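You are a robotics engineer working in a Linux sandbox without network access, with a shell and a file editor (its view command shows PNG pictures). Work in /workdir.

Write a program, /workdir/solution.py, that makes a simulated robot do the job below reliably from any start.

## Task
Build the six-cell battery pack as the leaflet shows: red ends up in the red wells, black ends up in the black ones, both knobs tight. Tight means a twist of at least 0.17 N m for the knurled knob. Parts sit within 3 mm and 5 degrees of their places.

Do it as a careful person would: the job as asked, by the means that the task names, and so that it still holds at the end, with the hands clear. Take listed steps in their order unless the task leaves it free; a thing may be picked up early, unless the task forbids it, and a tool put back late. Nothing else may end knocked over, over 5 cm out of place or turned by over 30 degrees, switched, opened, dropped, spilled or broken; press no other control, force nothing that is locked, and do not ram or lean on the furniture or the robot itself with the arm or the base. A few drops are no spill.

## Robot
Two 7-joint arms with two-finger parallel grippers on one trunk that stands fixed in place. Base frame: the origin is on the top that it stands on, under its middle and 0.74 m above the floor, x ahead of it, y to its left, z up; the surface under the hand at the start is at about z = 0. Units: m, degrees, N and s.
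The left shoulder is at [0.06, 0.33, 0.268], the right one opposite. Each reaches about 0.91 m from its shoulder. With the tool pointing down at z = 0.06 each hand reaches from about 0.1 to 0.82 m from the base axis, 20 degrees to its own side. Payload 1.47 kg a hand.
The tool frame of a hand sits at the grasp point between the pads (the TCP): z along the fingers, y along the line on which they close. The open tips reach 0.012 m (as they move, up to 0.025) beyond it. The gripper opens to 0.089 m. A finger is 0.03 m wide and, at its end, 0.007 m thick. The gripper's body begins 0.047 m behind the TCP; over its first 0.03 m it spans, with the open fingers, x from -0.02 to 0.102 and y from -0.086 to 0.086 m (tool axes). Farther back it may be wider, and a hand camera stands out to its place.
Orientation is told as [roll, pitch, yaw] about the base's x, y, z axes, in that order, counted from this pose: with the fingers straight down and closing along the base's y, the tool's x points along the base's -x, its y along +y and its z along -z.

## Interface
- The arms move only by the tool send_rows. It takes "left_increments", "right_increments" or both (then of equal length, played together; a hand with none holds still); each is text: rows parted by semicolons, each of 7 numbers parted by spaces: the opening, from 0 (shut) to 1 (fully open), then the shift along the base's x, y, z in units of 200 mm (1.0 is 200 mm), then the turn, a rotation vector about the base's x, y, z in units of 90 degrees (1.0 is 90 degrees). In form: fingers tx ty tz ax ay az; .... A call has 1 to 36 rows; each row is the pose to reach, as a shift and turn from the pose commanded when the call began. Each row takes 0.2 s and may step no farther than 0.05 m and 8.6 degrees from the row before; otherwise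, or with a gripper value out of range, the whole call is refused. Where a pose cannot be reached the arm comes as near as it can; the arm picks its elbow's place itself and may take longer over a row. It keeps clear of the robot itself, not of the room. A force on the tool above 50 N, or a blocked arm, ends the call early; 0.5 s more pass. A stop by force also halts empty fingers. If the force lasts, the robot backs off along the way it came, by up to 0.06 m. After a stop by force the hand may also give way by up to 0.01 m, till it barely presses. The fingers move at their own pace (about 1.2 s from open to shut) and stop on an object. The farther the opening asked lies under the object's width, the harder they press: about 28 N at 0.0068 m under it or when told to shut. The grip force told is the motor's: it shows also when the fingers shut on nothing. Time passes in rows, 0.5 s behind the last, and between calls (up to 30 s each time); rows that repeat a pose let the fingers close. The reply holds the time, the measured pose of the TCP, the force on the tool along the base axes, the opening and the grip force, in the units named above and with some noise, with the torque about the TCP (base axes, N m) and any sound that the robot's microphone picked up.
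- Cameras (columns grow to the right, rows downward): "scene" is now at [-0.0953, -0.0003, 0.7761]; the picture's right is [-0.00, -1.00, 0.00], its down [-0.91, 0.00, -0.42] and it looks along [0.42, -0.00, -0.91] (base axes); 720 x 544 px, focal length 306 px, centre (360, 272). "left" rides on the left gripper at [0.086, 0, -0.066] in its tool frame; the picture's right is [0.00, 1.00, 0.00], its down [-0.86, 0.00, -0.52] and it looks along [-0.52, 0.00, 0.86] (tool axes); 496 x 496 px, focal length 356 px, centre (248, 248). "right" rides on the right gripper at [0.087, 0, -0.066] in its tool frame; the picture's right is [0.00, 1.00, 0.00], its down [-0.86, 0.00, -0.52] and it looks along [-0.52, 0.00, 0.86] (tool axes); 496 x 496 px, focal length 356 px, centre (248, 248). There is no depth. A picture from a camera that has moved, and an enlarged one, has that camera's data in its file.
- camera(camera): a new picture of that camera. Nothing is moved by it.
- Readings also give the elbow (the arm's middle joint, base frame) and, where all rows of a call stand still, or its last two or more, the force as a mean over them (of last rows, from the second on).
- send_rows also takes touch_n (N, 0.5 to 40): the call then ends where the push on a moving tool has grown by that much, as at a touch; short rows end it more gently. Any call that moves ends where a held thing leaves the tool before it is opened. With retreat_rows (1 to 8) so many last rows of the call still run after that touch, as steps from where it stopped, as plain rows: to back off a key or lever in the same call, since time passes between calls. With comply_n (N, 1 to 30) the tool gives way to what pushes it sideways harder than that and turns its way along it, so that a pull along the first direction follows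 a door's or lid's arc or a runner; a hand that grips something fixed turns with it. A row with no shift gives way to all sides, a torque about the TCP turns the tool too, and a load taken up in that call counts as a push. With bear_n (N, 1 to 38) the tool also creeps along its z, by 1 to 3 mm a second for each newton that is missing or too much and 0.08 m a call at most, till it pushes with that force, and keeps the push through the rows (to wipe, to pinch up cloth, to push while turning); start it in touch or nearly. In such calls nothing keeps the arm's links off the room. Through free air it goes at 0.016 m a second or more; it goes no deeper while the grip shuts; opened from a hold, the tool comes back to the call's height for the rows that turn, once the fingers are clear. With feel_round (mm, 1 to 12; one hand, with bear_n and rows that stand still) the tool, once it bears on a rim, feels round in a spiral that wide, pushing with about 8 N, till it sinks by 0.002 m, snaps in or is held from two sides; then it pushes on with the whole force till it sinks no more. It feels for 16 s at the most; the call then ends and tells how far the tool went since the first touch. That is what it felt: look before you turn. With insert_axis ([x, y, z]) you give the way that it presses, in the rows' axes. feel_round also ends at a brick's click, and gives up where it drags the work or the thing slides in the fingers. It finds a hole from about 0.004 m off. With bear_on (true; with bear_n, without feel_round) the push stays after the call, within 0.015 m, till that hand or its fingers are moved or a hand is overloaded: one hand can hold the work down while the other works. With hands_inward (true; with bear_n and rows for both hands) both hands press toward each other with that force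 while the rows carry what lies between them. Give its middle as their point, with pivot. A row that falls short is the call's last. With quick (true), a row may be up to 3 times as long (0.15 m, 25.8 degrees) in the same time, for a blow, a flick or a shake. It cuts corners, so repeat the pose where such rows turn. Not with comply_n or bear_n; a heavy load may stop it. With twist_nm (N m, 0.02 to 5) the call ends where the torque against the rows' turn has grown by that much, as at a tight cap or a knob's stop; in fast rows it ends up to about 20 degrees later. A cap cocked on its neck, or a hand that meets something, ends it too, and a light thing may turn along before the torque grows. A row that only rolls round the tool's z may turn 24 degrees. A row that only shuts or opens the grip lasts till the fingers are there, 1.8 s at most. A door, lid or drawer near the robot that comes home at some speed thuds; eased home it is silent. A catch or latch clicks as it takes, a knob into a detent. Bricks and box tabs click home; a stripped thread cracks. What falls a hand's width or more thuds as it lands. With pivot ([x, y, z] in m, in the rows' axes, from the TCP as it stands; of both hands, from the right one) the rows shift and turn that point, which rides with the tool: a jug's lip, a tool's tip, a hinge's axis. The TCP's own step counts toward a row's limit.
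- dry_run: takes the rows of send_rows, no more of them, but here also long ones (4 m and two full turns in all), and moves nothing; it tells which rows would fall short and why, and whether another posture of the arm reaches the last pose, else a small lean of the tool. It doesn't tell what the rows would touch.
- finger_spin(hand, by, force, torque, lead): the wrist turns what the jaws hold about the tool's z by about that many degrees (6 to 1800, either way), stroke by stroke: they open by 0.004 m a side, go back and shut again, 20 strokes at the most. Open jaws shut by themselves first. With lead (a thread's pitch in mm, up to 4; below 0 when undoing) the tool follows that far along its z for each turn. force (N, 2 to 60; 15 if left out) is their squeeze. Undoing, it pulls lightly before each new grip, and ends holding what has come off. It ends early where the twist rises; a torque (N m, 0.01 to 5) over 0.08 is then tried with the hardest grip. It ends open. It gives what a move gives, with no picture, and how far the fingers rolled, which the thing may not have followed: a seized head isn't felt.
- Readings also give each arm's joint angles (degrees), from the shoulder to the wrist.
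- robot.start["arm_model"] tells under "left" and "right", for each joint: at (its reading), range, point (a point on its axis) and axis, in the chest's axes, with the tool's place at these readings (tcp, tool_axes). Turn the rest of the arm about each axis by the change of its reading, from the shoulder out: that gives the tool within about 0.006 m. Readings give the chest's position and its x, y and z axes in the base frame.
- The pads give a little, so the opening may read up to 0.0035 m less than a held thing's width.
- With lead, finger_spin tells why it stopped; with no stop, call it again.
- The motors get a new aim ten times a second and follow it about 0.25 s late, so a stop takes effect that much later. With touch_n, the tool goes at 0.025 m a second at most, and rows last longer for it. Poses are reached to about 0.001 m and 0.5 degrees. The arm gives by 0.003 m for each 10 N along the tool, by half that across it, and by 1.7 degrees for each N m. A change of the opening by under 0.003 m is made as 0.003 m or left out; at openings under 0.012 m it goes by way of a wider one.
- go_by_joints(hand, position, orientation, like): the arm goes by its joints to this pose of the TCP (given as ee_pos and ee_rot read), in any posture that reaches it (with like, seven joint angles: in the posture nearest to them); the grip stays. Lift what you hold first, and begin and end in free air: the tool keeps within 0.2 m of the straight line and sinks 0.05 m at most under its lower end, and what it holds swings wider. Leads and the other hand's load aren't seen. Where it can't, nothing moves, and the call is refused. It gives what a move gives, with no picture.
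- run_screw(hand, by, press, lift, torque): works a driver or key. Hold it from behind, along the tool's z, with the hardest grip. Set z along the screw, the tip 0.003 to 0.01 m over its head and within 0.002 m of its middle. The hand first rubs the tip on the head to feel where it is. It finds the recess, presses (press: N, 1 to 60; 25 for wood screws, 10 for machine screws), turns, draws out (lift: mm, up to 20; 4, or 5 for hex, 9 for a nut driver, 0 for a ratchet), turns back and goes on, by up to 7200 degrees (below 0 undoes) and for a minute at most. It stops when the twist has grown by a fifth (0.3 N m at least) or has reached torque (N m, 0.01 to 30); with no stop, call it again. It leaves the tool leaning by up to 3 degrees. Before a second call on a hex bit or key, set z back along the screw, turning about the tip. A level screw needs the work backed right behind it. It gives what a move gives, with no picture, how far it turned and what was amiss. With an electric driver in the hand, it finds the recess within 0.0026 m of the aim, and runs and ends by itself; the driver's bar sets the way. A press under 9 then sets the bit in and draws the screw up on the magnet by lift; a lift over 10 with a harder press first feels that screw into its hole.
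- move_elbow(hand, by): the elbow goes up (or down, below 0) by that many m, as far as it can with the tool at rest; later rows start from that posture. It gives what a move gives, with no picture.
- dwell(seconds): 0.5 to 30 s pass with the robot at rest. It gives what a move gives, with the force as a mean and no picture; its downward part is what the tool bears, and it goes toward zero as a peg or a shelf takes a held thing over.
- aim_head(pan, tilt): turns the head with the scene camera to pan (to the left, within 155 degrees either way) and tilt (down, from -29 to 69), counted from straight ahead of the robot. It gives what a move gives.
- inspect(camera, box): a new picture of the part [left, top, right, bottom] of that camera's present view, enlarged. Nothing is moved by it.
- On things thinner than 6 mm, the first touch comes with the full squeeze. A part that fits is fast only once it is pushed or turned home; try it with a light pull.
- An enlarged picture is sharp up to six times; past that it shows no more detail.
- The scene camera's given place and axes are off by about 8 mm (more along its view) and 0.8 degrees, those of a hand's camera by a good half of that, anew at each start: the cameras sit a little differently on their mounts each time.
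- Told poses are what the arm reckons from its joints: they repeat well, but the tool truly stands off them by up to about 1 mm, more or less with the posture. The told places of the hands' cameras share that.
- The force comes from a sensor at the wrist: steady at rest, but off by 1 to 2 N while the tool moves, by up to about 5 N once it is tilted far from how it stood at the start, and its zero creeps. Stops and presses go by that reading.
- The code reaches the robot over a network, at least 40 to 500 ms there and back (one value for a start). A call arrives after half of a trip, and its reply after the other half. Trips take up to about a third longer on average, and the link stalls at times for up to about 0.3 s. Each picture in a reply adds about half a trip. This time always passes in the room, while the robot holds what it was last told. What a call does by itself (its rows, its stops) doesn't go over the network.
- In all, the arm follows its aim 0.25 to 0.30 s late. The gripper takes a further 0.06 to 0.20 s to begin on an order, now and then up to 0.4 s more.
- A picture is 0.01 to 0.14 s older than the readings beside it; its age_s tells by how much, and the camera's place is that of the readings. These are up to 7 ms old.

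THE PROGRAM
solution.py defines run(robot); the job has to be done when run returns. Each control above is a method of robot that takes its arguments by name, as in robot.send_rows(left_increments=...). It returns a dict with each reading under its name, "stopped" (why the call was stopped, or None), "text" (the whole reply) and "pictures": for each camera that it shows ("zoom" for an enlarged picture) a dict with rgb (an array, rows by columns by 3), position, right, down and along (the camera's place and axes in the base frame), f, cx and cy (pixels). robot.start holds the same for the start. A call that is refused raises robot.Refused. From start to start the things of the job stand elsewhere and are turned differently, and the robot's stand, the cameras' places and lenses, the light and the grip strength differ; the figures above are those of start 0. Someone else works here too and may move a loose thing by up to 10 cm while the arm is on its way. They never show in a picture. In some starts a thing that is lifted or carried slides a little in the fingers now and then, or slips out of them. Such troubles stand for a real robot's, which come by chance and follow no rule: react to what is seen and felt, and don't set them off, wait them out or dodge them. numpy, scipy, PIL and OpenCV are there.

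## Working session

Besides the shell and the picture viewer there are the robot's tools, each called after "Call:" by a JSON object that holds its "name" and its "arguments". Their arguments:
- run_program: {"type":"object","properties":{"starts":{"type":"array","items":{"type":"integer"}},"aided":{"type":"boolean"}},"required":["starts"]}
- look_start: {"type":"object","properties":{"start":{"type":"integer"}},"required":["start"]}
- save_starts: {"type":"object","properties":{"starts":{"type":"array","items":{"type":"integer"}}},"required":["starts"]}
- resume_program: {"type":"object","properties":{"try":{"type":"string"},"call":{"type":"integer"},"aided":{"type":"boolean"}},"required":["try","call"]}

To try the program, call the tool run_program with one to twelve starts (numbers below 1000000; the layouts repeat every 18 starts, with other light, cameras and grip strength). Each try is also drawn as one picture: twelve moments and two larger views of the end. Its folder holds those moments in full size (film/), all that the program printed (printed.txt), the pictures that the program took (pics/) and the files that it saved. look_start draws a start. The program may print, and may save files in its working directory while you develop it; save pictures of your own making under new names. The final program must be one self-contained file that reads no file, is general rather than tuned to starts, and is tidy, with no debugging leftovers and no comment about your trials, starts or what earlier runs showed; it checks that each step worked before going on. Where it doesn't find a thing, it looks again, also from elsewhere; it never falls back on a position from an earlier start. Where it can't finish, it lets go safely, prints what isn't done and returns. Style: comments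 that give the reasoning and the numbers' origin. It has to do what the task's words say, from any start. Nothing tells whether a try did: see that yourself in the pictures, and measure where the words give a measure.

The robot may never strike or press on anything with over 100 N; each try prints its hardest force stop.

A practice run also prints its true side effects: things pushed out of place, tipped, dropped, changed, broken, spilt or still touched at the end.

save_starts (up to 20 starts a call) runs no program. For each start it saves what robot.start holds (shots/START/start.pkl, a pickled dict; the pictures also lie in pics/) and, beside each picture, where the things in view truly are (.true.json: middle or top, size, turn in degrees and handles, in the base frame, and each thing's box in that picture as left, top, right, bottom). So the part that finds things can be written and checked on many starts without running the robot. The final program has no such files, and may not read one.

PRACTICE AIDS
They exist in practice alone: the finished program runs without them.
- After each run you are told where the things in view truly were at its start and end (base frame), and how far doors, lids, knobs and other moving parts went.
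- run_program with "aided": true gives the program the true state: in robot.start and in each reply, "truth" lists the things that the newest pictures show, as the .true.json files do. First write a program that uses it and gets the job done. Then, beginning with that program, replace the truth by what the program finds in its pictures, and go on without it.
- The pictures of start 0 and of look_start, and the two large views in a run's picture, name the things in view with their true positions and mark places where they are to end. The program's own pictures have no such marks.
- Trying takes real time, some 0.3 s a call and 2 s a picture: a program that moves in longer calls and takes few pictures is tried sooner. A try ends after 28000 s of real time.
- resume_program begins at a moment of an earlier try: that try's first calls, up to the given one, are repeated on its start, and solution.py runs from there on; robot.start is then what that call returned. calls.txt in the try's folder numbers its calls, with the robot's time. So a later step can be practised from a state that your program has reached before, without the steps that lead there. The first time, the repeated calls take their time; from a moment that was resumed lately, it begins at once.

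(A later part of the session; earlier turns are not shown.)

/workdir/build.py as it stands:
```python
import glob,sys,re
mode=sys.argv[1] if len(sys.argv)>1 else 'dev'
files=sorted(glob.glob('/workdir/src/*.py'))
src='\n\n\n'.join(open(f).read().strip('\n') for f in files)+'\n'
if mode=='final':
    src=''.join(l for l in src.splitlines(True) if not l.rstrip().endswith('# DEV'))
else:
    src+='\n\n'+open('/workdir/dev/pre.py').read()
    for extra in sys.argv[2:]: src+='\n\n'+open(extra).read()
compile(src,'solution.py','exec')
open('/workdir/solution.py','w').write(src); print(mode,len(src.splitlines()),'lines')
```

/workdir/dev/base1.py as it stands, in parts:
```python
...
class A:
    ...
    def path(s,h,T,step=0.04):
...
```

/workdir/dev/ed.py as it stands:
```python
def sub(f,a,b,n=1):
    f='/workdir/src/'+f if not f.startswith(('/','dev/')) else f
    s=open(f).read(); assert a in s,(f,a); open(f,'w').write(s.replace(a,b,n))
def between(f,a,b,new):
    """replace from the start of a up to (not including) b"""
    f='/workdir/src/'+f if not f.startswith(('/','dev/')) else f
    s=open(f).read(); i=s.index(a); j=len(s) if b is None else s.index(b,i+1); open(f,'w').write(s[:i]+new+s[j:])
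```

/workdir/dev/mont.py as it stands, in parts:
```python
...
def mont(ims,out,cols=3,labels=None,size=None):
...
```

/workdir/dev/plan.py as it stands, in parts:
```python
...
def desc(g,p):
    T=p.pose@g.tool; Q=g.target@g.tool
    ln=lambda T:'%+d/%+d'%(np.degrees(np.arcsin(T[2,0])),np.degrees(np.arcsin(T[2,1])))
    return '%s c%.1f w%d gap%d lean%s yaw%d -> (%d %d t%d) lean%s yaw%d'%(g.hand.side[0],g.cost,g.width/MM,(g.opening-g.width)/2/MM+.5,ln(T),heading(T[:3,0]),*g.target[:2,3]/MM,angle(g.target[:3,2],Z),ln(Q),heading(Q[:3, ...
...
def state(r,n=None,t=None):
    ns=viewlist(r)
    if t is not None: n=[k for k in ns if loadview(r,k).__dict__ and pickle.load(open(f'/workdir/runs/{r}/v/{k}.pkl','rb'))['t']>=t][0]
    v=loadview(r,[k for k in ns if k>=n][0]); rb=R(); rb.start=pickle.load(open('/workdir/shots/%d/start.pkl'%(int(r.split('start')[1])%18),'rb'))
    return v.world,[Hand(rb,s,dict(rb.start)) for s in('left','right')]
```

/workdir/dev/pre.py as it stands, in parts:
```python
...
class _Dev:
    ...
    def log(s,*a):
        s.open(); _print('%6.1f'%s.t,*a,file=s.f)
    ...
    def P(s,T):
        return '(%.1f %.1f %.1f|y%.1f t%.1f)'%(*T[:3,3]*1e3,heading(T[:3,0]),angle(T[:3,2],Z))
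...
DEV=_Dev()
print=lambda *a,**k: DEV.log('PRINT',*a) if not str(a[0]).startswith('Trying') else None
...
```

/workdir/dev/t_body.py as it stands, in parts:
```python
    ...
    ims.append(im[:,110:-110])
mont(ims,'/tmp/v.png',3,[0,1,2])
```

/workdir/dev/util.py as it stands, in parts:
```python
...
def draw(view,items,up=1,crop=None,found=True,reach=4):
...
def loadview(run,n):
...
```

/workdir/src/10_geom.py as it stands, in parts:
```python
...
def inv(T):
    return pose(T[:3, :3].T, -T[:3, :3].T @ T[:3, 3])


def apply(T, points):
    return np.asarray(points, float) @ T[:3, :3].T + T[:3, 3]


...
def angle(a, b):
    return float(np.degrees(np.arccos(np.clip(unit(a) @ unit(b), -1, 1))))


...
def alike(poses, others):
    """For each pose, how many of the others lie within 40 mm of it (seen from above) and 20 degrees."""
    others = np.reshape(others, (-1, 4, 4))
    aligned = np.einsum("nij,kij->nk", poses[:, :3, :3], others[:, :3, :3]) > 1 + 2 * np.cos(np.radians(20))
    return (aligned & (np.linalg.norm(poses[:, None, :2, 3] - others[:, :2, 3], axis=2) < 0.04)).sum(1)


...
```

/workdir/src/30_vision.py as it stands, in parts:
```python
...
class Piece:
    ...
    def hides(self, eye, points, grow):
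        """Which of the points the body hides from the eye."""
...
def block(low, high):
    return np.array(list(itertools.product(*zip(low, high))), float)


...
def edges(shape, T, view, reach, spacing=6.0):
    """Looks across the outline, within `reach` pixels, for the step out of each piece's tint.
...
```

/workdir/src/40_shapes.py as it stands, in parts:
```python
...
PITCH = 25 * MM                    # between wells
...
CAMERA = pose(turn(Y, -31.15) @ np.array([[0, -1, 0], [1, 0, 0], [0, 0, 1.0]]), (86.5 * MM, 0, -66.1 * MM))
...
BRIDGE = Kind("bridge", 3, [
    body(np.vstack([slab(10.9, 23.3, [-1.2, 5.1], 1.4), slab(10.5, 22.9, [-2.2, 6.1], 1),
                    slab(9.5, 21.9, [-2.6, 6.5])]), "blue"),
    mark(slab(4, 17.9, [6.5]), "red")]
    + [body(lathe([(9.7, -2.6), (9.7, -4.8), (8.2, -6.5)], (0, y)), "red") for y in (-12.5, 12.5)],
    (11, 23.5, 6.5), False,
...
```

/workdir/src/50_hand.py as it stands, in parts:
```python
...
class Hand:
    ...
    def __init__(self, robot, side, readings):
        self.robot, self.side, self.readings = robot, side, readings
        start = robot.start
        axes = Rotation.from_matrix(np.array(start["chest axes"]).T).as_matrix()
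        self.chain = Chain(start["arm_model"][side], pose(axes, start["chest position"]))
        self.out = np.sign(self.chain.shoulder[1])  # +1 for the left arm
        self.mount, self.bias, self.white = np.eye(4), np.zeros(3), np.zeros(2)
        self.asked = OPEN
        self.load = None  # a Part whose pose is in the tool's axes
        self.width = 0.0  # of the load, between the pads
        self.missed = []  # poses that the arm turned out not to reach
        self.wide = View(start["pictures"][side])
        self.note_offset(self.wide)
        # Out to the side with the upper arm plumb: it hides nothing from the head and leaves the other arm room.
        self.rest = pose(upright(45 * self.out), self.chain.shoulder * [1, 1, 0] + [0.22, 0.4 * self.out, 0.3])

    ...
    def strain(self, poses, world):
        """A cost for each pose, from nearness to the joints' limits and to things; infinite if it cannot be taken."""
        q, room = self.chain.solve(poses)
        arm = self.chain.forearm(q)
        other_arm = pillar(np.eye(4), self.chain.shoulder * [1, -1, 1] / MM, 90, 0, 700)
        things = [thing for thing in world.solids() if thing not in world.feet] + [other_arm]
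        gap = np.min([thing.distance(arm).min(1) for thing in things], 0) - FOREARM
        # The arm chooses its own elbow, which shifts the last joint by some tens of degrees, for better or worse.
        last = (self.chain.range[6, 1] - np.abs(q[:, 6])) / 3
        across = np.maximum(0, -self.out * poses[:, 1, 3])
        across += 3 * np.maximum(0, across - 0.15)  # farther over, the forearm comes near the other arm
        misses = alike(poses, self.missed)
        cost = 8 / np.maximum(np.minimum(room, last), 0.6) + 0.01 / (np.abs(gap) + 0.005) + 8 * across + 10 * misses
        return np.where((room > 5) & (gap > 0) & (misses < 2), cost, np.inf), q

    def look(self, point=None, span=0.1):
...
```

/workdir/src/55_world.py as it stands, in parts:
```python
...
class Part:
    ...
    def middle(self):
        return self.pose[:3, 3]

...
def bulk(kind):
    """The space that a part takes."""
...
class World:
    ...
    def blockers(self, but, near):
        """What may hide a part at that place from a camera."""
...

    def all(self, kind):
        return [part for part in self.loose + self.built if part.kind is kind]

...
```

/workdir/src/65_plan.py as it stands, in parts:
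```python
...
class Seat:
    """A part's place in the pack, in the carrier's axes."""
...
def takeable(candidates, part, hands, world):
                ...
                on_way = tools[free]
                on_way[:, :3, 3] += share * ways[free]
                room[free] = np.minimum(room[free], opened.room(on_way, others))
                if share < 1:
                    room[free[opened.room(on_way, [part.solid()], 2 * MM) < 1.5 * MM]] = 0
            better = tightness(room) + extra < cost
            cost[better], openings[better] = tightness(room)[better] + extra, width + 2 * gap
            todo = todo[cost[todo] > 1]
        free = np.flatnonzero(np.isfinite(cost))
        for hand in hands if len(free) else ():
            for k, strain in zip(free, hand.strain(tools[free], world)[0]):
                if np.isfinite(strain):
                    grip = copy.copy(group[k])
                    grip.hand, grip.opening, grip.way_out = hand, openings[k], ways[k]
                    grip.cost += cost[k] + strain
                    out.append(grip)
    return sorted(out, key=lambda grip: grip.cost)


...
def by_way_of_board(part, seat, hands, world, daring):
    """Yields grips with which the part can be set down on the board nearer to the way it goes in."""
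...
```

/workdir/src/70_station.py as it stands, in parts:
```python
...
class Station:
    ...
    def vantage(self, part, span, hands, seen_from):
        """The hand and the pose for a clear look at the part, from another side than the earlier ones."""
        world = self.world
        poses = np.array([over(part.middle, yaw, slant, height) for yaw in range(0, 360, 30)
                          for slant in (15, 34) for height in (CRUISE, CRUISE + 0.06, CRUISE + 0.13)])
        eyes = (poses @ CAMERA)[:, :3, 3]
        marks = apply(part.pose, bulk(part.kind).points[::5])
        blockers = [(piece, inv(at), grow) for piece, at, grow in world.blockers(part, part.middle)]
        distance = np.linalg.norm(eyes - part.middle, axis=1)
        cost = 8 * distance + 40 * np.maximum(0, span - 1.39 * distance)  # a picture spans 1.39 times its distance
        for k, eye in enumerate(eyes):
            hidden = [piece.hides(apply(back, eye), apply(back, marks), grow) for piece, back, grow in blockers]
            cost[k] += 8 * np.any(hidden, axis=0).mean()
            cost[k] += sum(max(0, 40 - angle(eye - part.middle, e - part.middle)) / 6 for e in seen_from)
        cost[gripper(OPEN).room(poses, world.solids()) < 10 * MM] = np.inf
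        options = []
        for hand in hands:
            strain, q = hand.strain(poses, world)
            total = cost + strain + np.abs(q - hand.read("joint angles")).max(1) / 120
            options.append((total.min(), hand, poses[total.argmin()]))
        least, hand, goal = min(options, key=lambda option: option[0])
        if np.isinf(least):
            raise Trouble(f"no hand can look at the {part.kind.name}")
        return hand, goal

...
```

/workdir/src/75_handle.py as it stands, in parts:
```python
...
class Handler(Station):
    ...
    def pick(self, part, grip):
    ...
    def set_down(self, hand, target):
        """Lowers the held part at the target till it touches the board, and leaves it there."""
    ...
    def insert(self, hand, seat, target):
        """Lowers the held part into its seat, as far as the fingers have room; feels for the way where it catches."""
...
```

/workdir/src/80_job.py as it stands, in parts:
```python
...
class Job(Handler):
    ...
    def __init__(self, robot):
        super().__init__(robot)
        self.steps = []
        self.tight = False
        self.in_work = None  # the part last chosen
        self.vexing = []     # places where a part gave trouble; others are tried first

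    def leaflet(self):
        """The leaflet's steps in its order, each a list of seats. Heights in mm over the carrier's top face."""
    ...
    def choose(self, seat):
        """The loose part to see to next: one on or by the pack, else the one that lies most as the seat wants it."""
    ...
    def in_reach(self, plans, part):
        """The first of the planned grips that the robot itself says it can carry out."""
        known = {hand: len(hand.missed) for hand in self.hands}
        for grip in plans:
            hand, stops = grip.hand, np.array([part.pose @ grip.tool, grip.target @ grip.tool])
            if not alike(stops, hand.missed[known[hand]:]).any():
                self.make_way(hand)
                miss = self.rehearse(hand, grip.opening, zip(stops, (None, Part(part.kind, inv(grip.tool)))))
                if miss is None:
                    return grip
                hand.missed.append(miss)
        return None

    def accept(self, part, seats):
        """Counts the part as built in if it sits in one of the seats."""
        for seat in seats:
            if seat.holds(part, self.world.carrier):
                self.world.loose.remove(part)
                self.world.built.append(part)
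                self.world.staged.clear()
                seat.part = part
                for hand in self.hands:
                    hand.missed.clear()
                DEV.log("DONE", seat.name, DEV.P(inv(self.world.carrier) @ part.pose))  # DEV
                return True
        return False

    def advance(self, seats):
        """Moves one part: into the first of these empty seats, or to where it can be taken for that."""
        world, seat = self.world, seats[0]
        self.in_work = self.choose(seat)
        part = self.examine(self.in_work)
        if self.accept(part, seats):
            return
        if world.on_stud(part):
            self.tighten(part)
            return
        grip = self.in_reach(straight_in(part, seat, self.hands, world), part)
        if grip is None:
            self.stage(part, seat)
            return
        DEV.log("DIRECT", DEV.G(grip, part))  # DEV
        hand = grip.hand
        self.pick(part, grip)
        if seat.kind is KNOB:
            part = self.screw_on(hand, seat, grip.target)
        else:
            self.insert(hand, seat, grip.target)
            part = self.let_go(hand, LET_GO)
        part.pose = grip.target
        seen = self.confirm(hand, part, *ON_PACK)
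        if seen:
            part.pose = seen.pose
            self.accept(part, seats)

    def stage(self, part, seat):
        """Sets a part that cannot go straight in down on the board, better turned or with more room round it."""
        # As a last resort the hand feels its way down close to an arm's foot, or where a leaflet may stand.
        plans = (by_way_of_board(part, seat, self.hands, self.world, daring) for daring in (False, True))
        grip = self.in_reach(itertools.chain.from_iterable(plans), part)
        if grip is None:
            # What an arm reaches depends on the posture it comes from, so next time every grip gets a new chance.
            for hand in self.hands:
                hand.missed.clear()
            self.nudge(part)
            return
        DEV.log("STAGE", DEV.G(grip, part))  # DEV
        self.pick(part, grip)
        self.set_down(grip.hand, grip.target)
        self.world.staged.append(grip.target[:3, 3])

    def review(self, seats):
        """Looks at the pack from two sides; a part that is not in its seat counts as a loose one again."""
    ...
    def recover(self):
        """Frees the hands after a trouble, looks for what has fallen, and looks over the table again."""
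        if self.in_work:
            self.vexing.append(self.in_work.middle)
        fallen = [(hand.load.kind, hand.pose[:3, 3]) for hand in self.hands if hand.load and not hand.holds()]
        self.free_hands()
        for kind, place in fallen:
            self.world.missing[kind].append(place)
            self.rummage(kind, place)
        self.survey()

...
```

```bash
cd /workdir/dev; cat > t1.py <<'E'
from util import *
r='040_start100'; ims=[]
for n in (523,534,552):
    v=loadview(r,n); p=min([p for p in loadview(r,552).world.loose if p.kind is BRIDGE],key=lambda p:abs(p.middle[0]-.4))
    v.blockers=v.world.blockers(None,p.middle) if n==0 else loadview(r,552).world.blockers(p,p.middle)
    w=loadview(r,552).world; p=min([p for p in w.loose if p.kind is BRIDGE],key=lambda p:abs(p.middle[0]-.4)); v.blockers=w.blockers(p,p.middle)
    print(n,v.eye,len(edges(BRIDGE.shape,p.pose,v,3,4)[0]))
    ims.append(draw(v,[(BRIDGE.shape,p.pose)]))
mont(ims,'/tmp/v.png',3,[523,534,552])
E
rm -f /tmp/v.png; export OMP_NUM_THREADS=1; python3 t1.py; grep -n "def fit" -A45 ../src/30_vision.py
```

```text
523 [0.428 0.067 0.228] 149
534 [ 0.469 -0.1    0.227] 146
552 [0.305 0.02  0.135] 0
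223:def fit(shape, T, views, reaches, firm=(0.02, 0.02, 0.02, 30, 30, 30), spacing=6.0):
224-    """Moves pose T till the shape's outline lies on the edges in all views; returns it and a score, 0 to 1.
225-
226-    `reaches` are the search widths in mm, one for each round. `firm` tells how well T is known
227-    beforehand: along (m) and about (degrees) the base axes. The arm's reckoning differs by some tenths of a
228-    millimetre between postures; each of several views may slide by that much, lest it be taken for a lean.
229-    """
230-    start, n = T, len(views)
231-    slides = np.zeros((n, 3))
232-    hold = 1 / np.concatenate([firm[:3], np.radians(firm[3:]), np.full(3 * n, 0.4 * MM if n > 1 else 1e-6)]) ** 2
233-    score = 0.0
234-    for reach in reaches:
235-        scales = [view.per_mm(T[:3, 3]) for view in views]
236-        sets = [edges(shape, shifted(T, slide), view, max(2.5, reach * s), spacing)
237-                for view, slide, s in zip(views, slides, scales)]
238-        if sum((weight > 0).sum() for *_, weight in sets) < 8:
239-            return T, 0.0
240-        for tight in (0.7, 0.4, 0.25):
241-            H = np.diag(hold)
242-            g = -hold * np.concatenate([T[:3, 3] - start[:3, 3], rotvec(T[:3, :3] @ start[:3, :3].T), *slides])
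243-            hits = total = 0
244-            for k, (view, s, (points, normals, found, weight)) in enumerate(zip(views, scales, sets)):
245-                world = apply(T, points) + slides[k]
246-                miss = ((found - view.project(world)) * normals).sum(1)
247-                J = np.zeros((len(points), len(hold)))
248-                J[:, :3] = J[:, 6 + 3 * k:9 + 3 * k] = slopes(view, world, normals)
249-                J[:, 3:6] = np.cross(world - T[:3, 3], J[:, :3])
250-                noise = max(1.0, tight * reach * s)
251-                w = weight * robust(miss, 1.5 * noise) / (2 * noise) ** 2
252-                H, g = H + (J.T * w) @ J, g + J.T @ (w * miss)
253-                hits += ((weight > 0) & (np.abs(miss) < max(1.2, 0.35 * s))).sum()
254-                total += len(points)
255-            step = np.linalg.solve(H, g)
256-            T, slides, score = nudged(T, step[:6]), slides + step[6:].reshape(n, 3), hits / max(total, 1)
257-    return T, score
```

View /tmp/v.png

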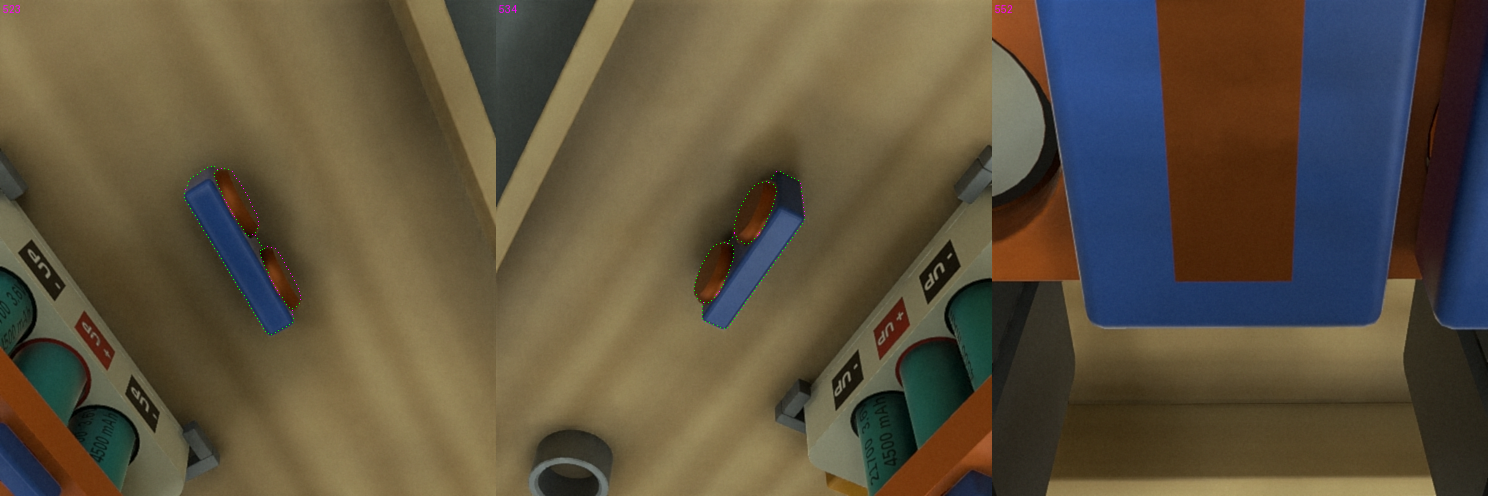

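```bash
cd /workdir; grep -n "class Piece" -A36 src/30_vision.py; grep -n "def sees" -A16 src/30_vision.py
```

```text
98:class Piece:
99-    """A convex body, or a flat mark that faces one way, that stands out by one of the TINTS."""
100-
101-    def __init__(self, points, tint=None, facing=None, solid=None):
102-        self.points = np.asarray(points, float)
103-        self.tint, self.facing = tint, facing
104-        self.planes = None
105-        if facing is None if solid is None else solid:
106-            planes = ConvexHull(self.points).equations
107-            self.planes = planes[np.unique(planes.round(5), axis=0, return_index=True)[1]]
108-        self.middle = self.points.mean(0)
109-        self.radius = np.linalg.norm(self.points - self.middle, axis=1).max()
110-
111-    def crossing(self, eye, rays, grow):
112-        """At what share of each ray from the eye it enters and leaves the body, grown by so much (its own axes)."""
113-        rate = rays @ self.planes[:, :3].T
114-        t = (grow - self.planes[:, :3] @ eye - self.planes[:, 3]) / np.where(np.abs(rate) < 1e-12, 1e-12, rate)
115-        return np.where(rate < 0, t, 0).max(1), np.where(rate >= 0, t, 1).min(1)
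116-
117-    def hides(self, eye, points, grow):
118-        """Which of the points the body hides from the eye."""
119-        near = np.linalg.norm(np.cross(unit(points - eye), self.middle - eye), axis=1) < self.radius + grow
120-        if near.any():
121-            enter, leave = self.crossing(eye, points[near] - eye, grow)
122-            near[near] = enter < np.minimum(leave, 1)
123-        return near
124-
125-
126-def ring(radius, z, at=(0, 0), n=36):
127-    a = np.arange(n) * 2 * np.pi / n
128-    return np.column_stack([at[0] + radius * np.cos(a), at[1] + radius * np.sin(a), np.full(n, z)])
129-
130-
131-def lathe(profile, at=(0, 0), n=36):
132-    """Points of a body of revolution from (radius, height) pairs."""
133-    return np.vstack([ring(r, z, at, n) for r, z in profile])
134-
69:    def sees(self, points):
70-        """Which of the points lie behind none of the fingers and blockers."""
71-        seen = np.ones(len(points), bool)
72-        for piece, at, grow in self.fingers + self.blockers:
73-            back = inv(at)
74-            seen &= ~piece.hides(apply(back, self.eye), apply(back, points), grow)
75-        return seen
76-
77-    def colours(self, uv):
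78-        grid = np.asarray(uv, np.float32).reshape(-1, uv.shape[-2] if uv.ndim > 2 else 1, 2)
79-        out = cv2.remap(self.rgb, grid[..., 0], grid[..., 1], cv2.INTER_LINEAR, borderMode=cv2.BORDER_REPLICATE)
80-        return out.reshape(*uv.shape[:-1], 3)
81-
82-    def per_mm(self, point):
83-        """Pixels for each millimetre at that point."""
84-        return self.f * MM / max(np.linalg.norm(point - self.eye), 0.02)
85-
```

```bash
cd /workdir; python3 - <<'E'
import sys; sys.path.insert(0,'dev')
from ed import sub,between
sub('55_world.py','''    def all(self, kind):''','''    def hidden(self, part, tools):
        """For each of these tool poses, the share of the part that other things hide from the hand's camera."""
        half, eyes = part.kind.half, (tools @ CAMERA)[:, :3, 3]
        marks = apply(part.pose, np.vstack([0.7 * block(-half, half), np.diag(half), -np.diag(half)]))
        hidden = np.zeros((len(marks), len(eyes)), bool)
        for piece, at, grow in self.blockers(part, part.middle):
            back = inv(at)
            hidden |= [piece.hides(mark, apply(back, eyes), grow) for mark in apply(back, marks)]
        return hidden.mean(0)

    def all(self, kind):''')
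sub('65_plan.py','''        free = np.flatnonzero(np.isfinite(cost))
        for hand in hands if len(free) else ():
''','''        # The hand takes a last look before it comes down; from beyond the pack it may see nothing of the part.
        hovers = tools.copy()
        hovers[:, :3, 3] += ways
        hidden = world.hidden(part, hovers)
        cost += np.where(hidden > 0.9, np.inf, 3 * hidden)
        free = np.flatnonzero(np.isfinite(cost))
        for hand in hands if len(free) else ():
''')
sub('70_station.py','''        marks = apply(part.pose, bulk(part.kind).points[::5])
        blockers = [(piece, inv(at), grow) for piece, at, grow in world.blockers(part, part.middle)]
''','')
sub('70_station.py','''        for k, eye in enumerate(eyes):
            hidden = [piece.hides(apply(back, eye), apply(back, marks), grow) for piece, back, grow in blockers]
            cost[k] += 8 * np.any(hidden, axis=0).mean()
            cost[k] += sum(max(0, 40 - angle(eye - part.middle, e - part.middle)) / 6 for e in seen_from)
''','''        cost += 8 * world.hidden(part, poses)
        cost += [sum(max(0, 40 - angle(eye - part.middle, e - part.middle)) / 6 for e in seen_from) for eye in eyes]
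''')
sub('50_hand.py','''        self.missed = []  # poses that the arm turned out not to reach
''','''        self.missed = []  # poses that the arm turned out not to reach
        self.vexed = []   # poses of plans that came to nothing for another reason
''')
sub('50_hand.py','''        cost = 8 / np.maximum(np.minimum(room, last), 0.6) + 0.01 / (np.abs(gap) + 0.005) + 8 * across + 10 * misses
''','''        cost = 8 / np.maximum(np.minimum(room, last), 0.6) + 0.01 / (np.abs(gap) + 0.005) + 8 * across
        cost += 10 * misses + 2 * alike(poses, self.vexed)
''')
sub('80_job.py','''        self.in_work = None  # the part last chosen
        self.vexing = []     # places where a part gave trouble; others are tried first
''','''        self.in_work = None  # the part last chosen
        self.plan = None     # the hand that is to move it, and its poses for taking and putting
        self.vexing = []     # places where a part gave trouble; others are tried first
''')
sub('80_job.py','''                if miss is None:
                    return grip
''','''                if miss is None:
                    self.plan = hand, stops
                    return grip
''')
sub('80_job.py','''                    hand.missed.clear()
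                DEV.log("DONE"''','''                    hand.missed, hand.vexed = [], []
                DEV.log("DONE"''')
sub('80_job.py','''        self.in_work = self.choose(seat)
''','''        self.in_work, self.plan = self.choose(seat), None
''')
sub('80_job.py','''        if self.in_work:
            self.vexing.append(self.in_work.middle)
''','''        if self.in_work:
            self.vexing.append(self.in_work.middle)
        if self.plan:  # the same plan might well fail in the same way
            (hand, stops), self.plan = self.plan, None
            hand.vexed.extend(stops)
''')
E
awk 'length>120 && !/# DEV/' src/*.py; grep -n "def block" -A4 src/*.py; grep -n "world.hidden\|without(part" src/*.py | cut -c1-170
```

```text
src/30_vision.py:143:def block(low, high):
src/30_vision.py-144-    return np.array(list(itertools.product(*zip(low, high))), float)
src/30_vision.py-145-
src/30_vision.py-146-
src/30_vision.py-147-def outline(shape, T, view, spacing):
--
src/55_world.py:155:    def blockers(self, but, near):
src/55_world.py-156-        """What may hide a part at that place from a camera."""
src/55_world.py-157-        out = [(piece, self.board, 0.5 * MM) for piece in RING_SHAPE]
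src/55_world.py-158-        out += [(piece, self.board, -1.5 * MM) for piece in BOARD_SHAPE]
src/55_world.py-159-        if but is not CARRIER:
src/65_plan.py:102:    others, out = world.without(part).solids(), []
src/65_plan.py:125:        hidden = world.hidden(part, hovers)
src/65_plan.py:158:        short, room = release_height(part.kind, tools, width, world.without(part).solids())
src/65_plan.py:253:    kind, world = part.kind, world.without(part)
src/65_plan.py:259:            for grip in takeable(options[first:first + 300], part, hands, world.without(part, daring)):
src/65_plan.py:305:    world, points = world.without(part, daring=True), apply(part.pose, bulk(part.kind).points)
src/70_station.py:104:        cost += 8 * world.hidden(part, poses)
```

```bash
cd /workdir; python3 - <<'E'
import sys; sys.path.insert(0,'dev')
from ed import sub,between
sub('50_hand.py','''        self.vexed = []   # poses of plans that came to nothing for another reason
''','''        self.tried = []   # poses used since a part last went in: what failed once may well fail in the same way again
''')
sub('50_hand.py','self.vexed)','self.tried)')
sub('80_job.py','''        self.plan = None     # the hand that is to move it, and its poses for taking and putting
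''','')
sub('80_job.py','''                    self.plan = hand, stops
''','''                    hand.tried.append(stops[0])
''')
sub('80_job.py','hand.missed, hand.vexed = [], []','hand.missed, hand.tried = [], []')
sub('80_job.py','self.in_work, self.plan = self.choose(seat), None','self.in_work = self.choose(seat)')
sub('80_job.py','''        if self.plan:  # the same plan might well fail in the same way
            (hand, stops), self.plan = self.plan, None
            hand.vexed.extend(stops)
''','')
sub('80_job.py','''        hand = grip.hand
        self.pick(part, grip)
''','''        hand = grip.hand
        self.pick(part, grip)
        hand.tried.append(grip.target @ grip.tool)
''')
sub('80_job.py','''        self.set_down(grip.hand, grip.target)
        self.world.staged.append(grip.target[:3, 3])
''','''        self.world.staged.append(grip.target[:3, 3])
        self.set_down(grip.hand, grip.target)
''')
E
awk 'length>120 && !/# DEV/' src/*.py; cat > dev/t_loop.py <<'E'
from plan import *
r='040_start100'
for n in (481,534):
    w,hands=state(r,n); p=min([p for p in w.loose if p.kind is BRIDGE],key=lambda p:-p.tilt)
    seat=Seat('b',BRIDGE,(PITCH,0),54.5,3); t=time.process_time()
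    print(DEV.P(p.pose))
    for g in itertools.islice(by_way_of_board(p,seat,hands,w,False),4): print('   ',desc(g,p),'top',g.target[:3,2].round(1),'%.1fs'%(time.process_time()-t))
E
cd dev; export OMP_NUM_THREADS=1; python3 t_loop.py;  (timeout 400 python3 t_chain.py 3 200 > /tmp/c1.txt 2>&1 &); timeout 400 python3 t_chain.py 4 200 > /tmp/c2.txt 2>&1; sleep 1; cat /tmp/c1.txt /tmp/c2.txt | awk '{print $1, ($0~/NUDGE/)?"nudge":"in"}' | sort | uniq -c; cat /tmp/c1.txt /tmp/c2.txt | awk '$1>4 || /NUDGE/ || /Error/' | cut -c1-200 | head -20
```

```text
(212.7 -212.4 10.5|y-58.1 t90.0)
    l c18.7 w47 gap6 lean+0/+0 yaw177 -> (419 -160 t24) lean+66/+0 yaw30 top [0.4 0.2 0.9] 1.0s
    l c18.7 w47 gap6 lean+0/+0 yaw177 -> (419 -160 t24) lean+66/+0 yaw30 top [0.4 0.2 0.9] 1.5s
    l c8.7 w13 gap6 lean+0/+0 yaw-92 -> (400 59 t89) lean+0/+0 yaw30 top [ 0.5 -0.9  0. ] 4.4s
    l c9.2 w13 gap6 lean+9/+0 yaw-92 -> (400 -80 t89) lean+9/+0 yaw-59 top [-0.9 -0.5  0. ] 4.9s
(400.2 19.9 22.9|y-10.4 t90.2)
    r c4.3 w47 gap6 lean+0/+0 yaw0 -> (400 -80 t89) lean+0/+0 yaw0 top [-1.  0.  0.] 2.9s
    l c4.7 w47 gap6 lean+0/+0 yaw0 -> (400 -80 t89) lean+0/+0 yaw-60 top [-0.5  0.9  0. ] 4.2s
    r c4.9 w47 gap6 lean+9/+0 yaw0 -> (400 -80 t89) lean+9/+0 yaw0 top [-1.  0.  0.] 4.7s
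    r c5.1 w47 gap6 lean-9/+0 yaw0 -> (400 -100 t89) lean-10/+0 yaw89 top [-0. -1.  0.] 5.2s
     59 1 in
      2 1 nudge
     71 2 in
     61 3 in
     12 4 in
1 039_start105 cover 1 (194.8 -244.4 5.0|y-86.6 t180.0) NUDGE 4s
1 039_start104 cover 1 (115.0 160.2 5.0|y-114.8 t180.0) NUDGE 4s
```

```bash
cd /workdir; for s in 112 113 118; do echo == $s; grep -E "examined|confirm|TROUBLE|STAGE|DIRECT" runs/040_start$s/log.txt | grep -B3 -A1 "has moved" | cut -c1-150; done; for s in 114 115; do echo == $s; grep -B2 "did not get freely" runs/040_start$s/log.txt | cut -c1-330; done
```

```text
== 112
 621.7 examined bridge (236.0 -6.8 18.6|y93.0 t0.0) 0.97 was (235.7 -6.7 18.2|y92.7 t0.0)
 633.9 DIRECT bridge l c5.6 w22 gap6 at[-23.   0.  26.] lean+0/+0 yaw3 -> (319 44 t0) lean+0/+0 yaw0
 646.4 confirm d[0. 0. 0.] r[0. 0. 0.] 0.00
 646.4 TROUBLE the bridge has moved
 672.8 examined bridge (277.0 -228.1 18.0|y6.2 t0.0) 0.91 was (276.3 -228.4 18.0|y6.1 t0.0)
 680.1 DIRECT bridge l c9.1 w47 gap6 at[12.  0. 24.] lean+0/+0 yaw6 -> (319 44 t0) lean+0/+0 yaw-90
 695.8 confirm d[0. 0. 0.] r[0. 0. 0.] 0.00
 695.8 TROUBLE the bridge has moved
 723.4 examined bridge (373.2 -254.4 18.1|y-0.0 t0.0) 0.91 was (372.5 -255.2 18.0|y-0.2 t0.0)
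== 113
 573.9 examined bridge (317.1 -256.7 18.1|y96.9 t0.0) 0.96 was (317.2 -256.9 18.0|y97.0 t0.0)
 573.9 DIRECT bridge r c4.7 w47 gap6 at[ 0.  0. 24.] lean+0/+0 yaw96 -> (319 44 t0) lean+0/+0 yaw89
 586.1 confirm d[0. 0. 0.] r[0. 0. 0.] 0.00
 586.1 TROUBLE the bridge has moved
 611.9 examined bridge (215.9 -155.8 6.0|y0.4 t0.0) 0.92 was (216.1 -156.1 6.5|y0.2 t0.0)
== 118
1331.2 examined knob (427.4 313.5 19.0|y-5.1 t0.0) 0.92 was (422.5 312.2 24.5|y119.1 t87.8)
1331.2 DIRECT knob l c5.6 w24 gap6 at[ 0.  0. 22.] lean+0/+0 yaw-45 -> (320 -27 t0) lean+0/+0 yaw65
1339.6 confirm d[ 0.  -1.3 -0. ] r[-0. -0. -0.] 0.00
1339.6 TROUBLE the knob has moved
1358.3 examined knob (377.3 296.2 18.8|y2.0 t0.0) 0.96 was (377.1 297.3 18.4|y-0.3 t0.0)
== 114
 900.3     .612 r move_elbow x1 {'hand': 'right', 'by': 0.3} (246.5 153.0 144.5|y57.9 t179.6) op 36.4 g 0 F [0.1 0.4 0.9] M [-4. -2.  1.] q [-84 -16 150 113  10  53   4] e0.54  right hand out of reach, approached as far as the arm can: row 1
 901.9     .613 r send_rows x6  (239.8 269.5 122.5|y71.6 t179.6) op 36.4 g 0 F [0.1 0.2 0.7] M [-2. -2.  1.] q [-86 -39 151  84  21  62 -10] e0.47  right hand out of reach, approached as far as the arm can: row 5 (row 5: the arm would meet the other arm; short by 0.028 m and 3.0 degrees)
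 901.9 TROUBLE the right arm did not get freely to a pose
--
1150.3     .686 r move_elbow x1 {'hand': 'right', 'by': 0.3} (245.3 153.9 144.5|y57.8 t179.5) op 36.4 g 0 F [0.3 0.3 1. ] M [-3.  3.  0.] q [-88 -16 155 114   8  52   5] e0.54  right hand out of reach, approached as far as the arm can: row 1
1152.0     .687 r send_rows x6  (239.2 269.0 123.2|y71.8 t179.7) op 36.4 g 0 F [-0.1  0.4  1.3] M [-3. -3. -1.] q [-87 -39 153  84  19  62 -10] e0.47  right hand out of reach, approached as far as the arm can: row 5 (row 5: the arm would meet the other arm; short by 0.029 m and 3.0 degrees)
1152.0 TROUBLE the right arm did not get freely to a pose
== 115
 963.7     .539 l move_elbow x1 {'hand': 'left', 'by': 0.3} (248.8 -154.9 141.1|y-26.9 t179.6) op 59.3 g 0 F [ 1.2  0.5 -1.5] M [-9. 18. -2.] q [-83 -17 150 113  11  52  34] e0.54  left hand out of reach, approached as far as the arm can: row 1
 965.9     .540 l send_rows x6  (243.4 -288.9 116.3|y-38.3 t179.8) op 59.3 g 0 F [ 0.6  0.7 -1.1] M [-12.  11.  -1.] q [-102  -41  173   77    5   63   32] e0.45  left hand out of reach, approached as far as the arm can: row 5 (row 5: the arm would meet the other arm; short by 0.01 m and 1.0 degrees)
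 965.9 TROUBLE the left arm did not get freely to a pose
```

```bash
cd /workdir && python3 build.py dev && wc -l solution.py src/*.py && python3 -m py_compile solution.py && ls runs | tail -3
```

```text
dev 2457 lines
  2457 solution.py
   121 src/10_geom.py
    65 src/20_chain.py
   257 src/30_vision.py
   115 src/40_shapes.py
    83 src/45_calib.py
   280 src/50_hand.py
   207 src/55_world.py
   222 src/60_find.py
   324 src/65_plan.py
   248 src/70_station.py
   250 src/75_handle.py
   216 src/80_job.py
  4845 total
040_start119
040_start120
040_start121
```

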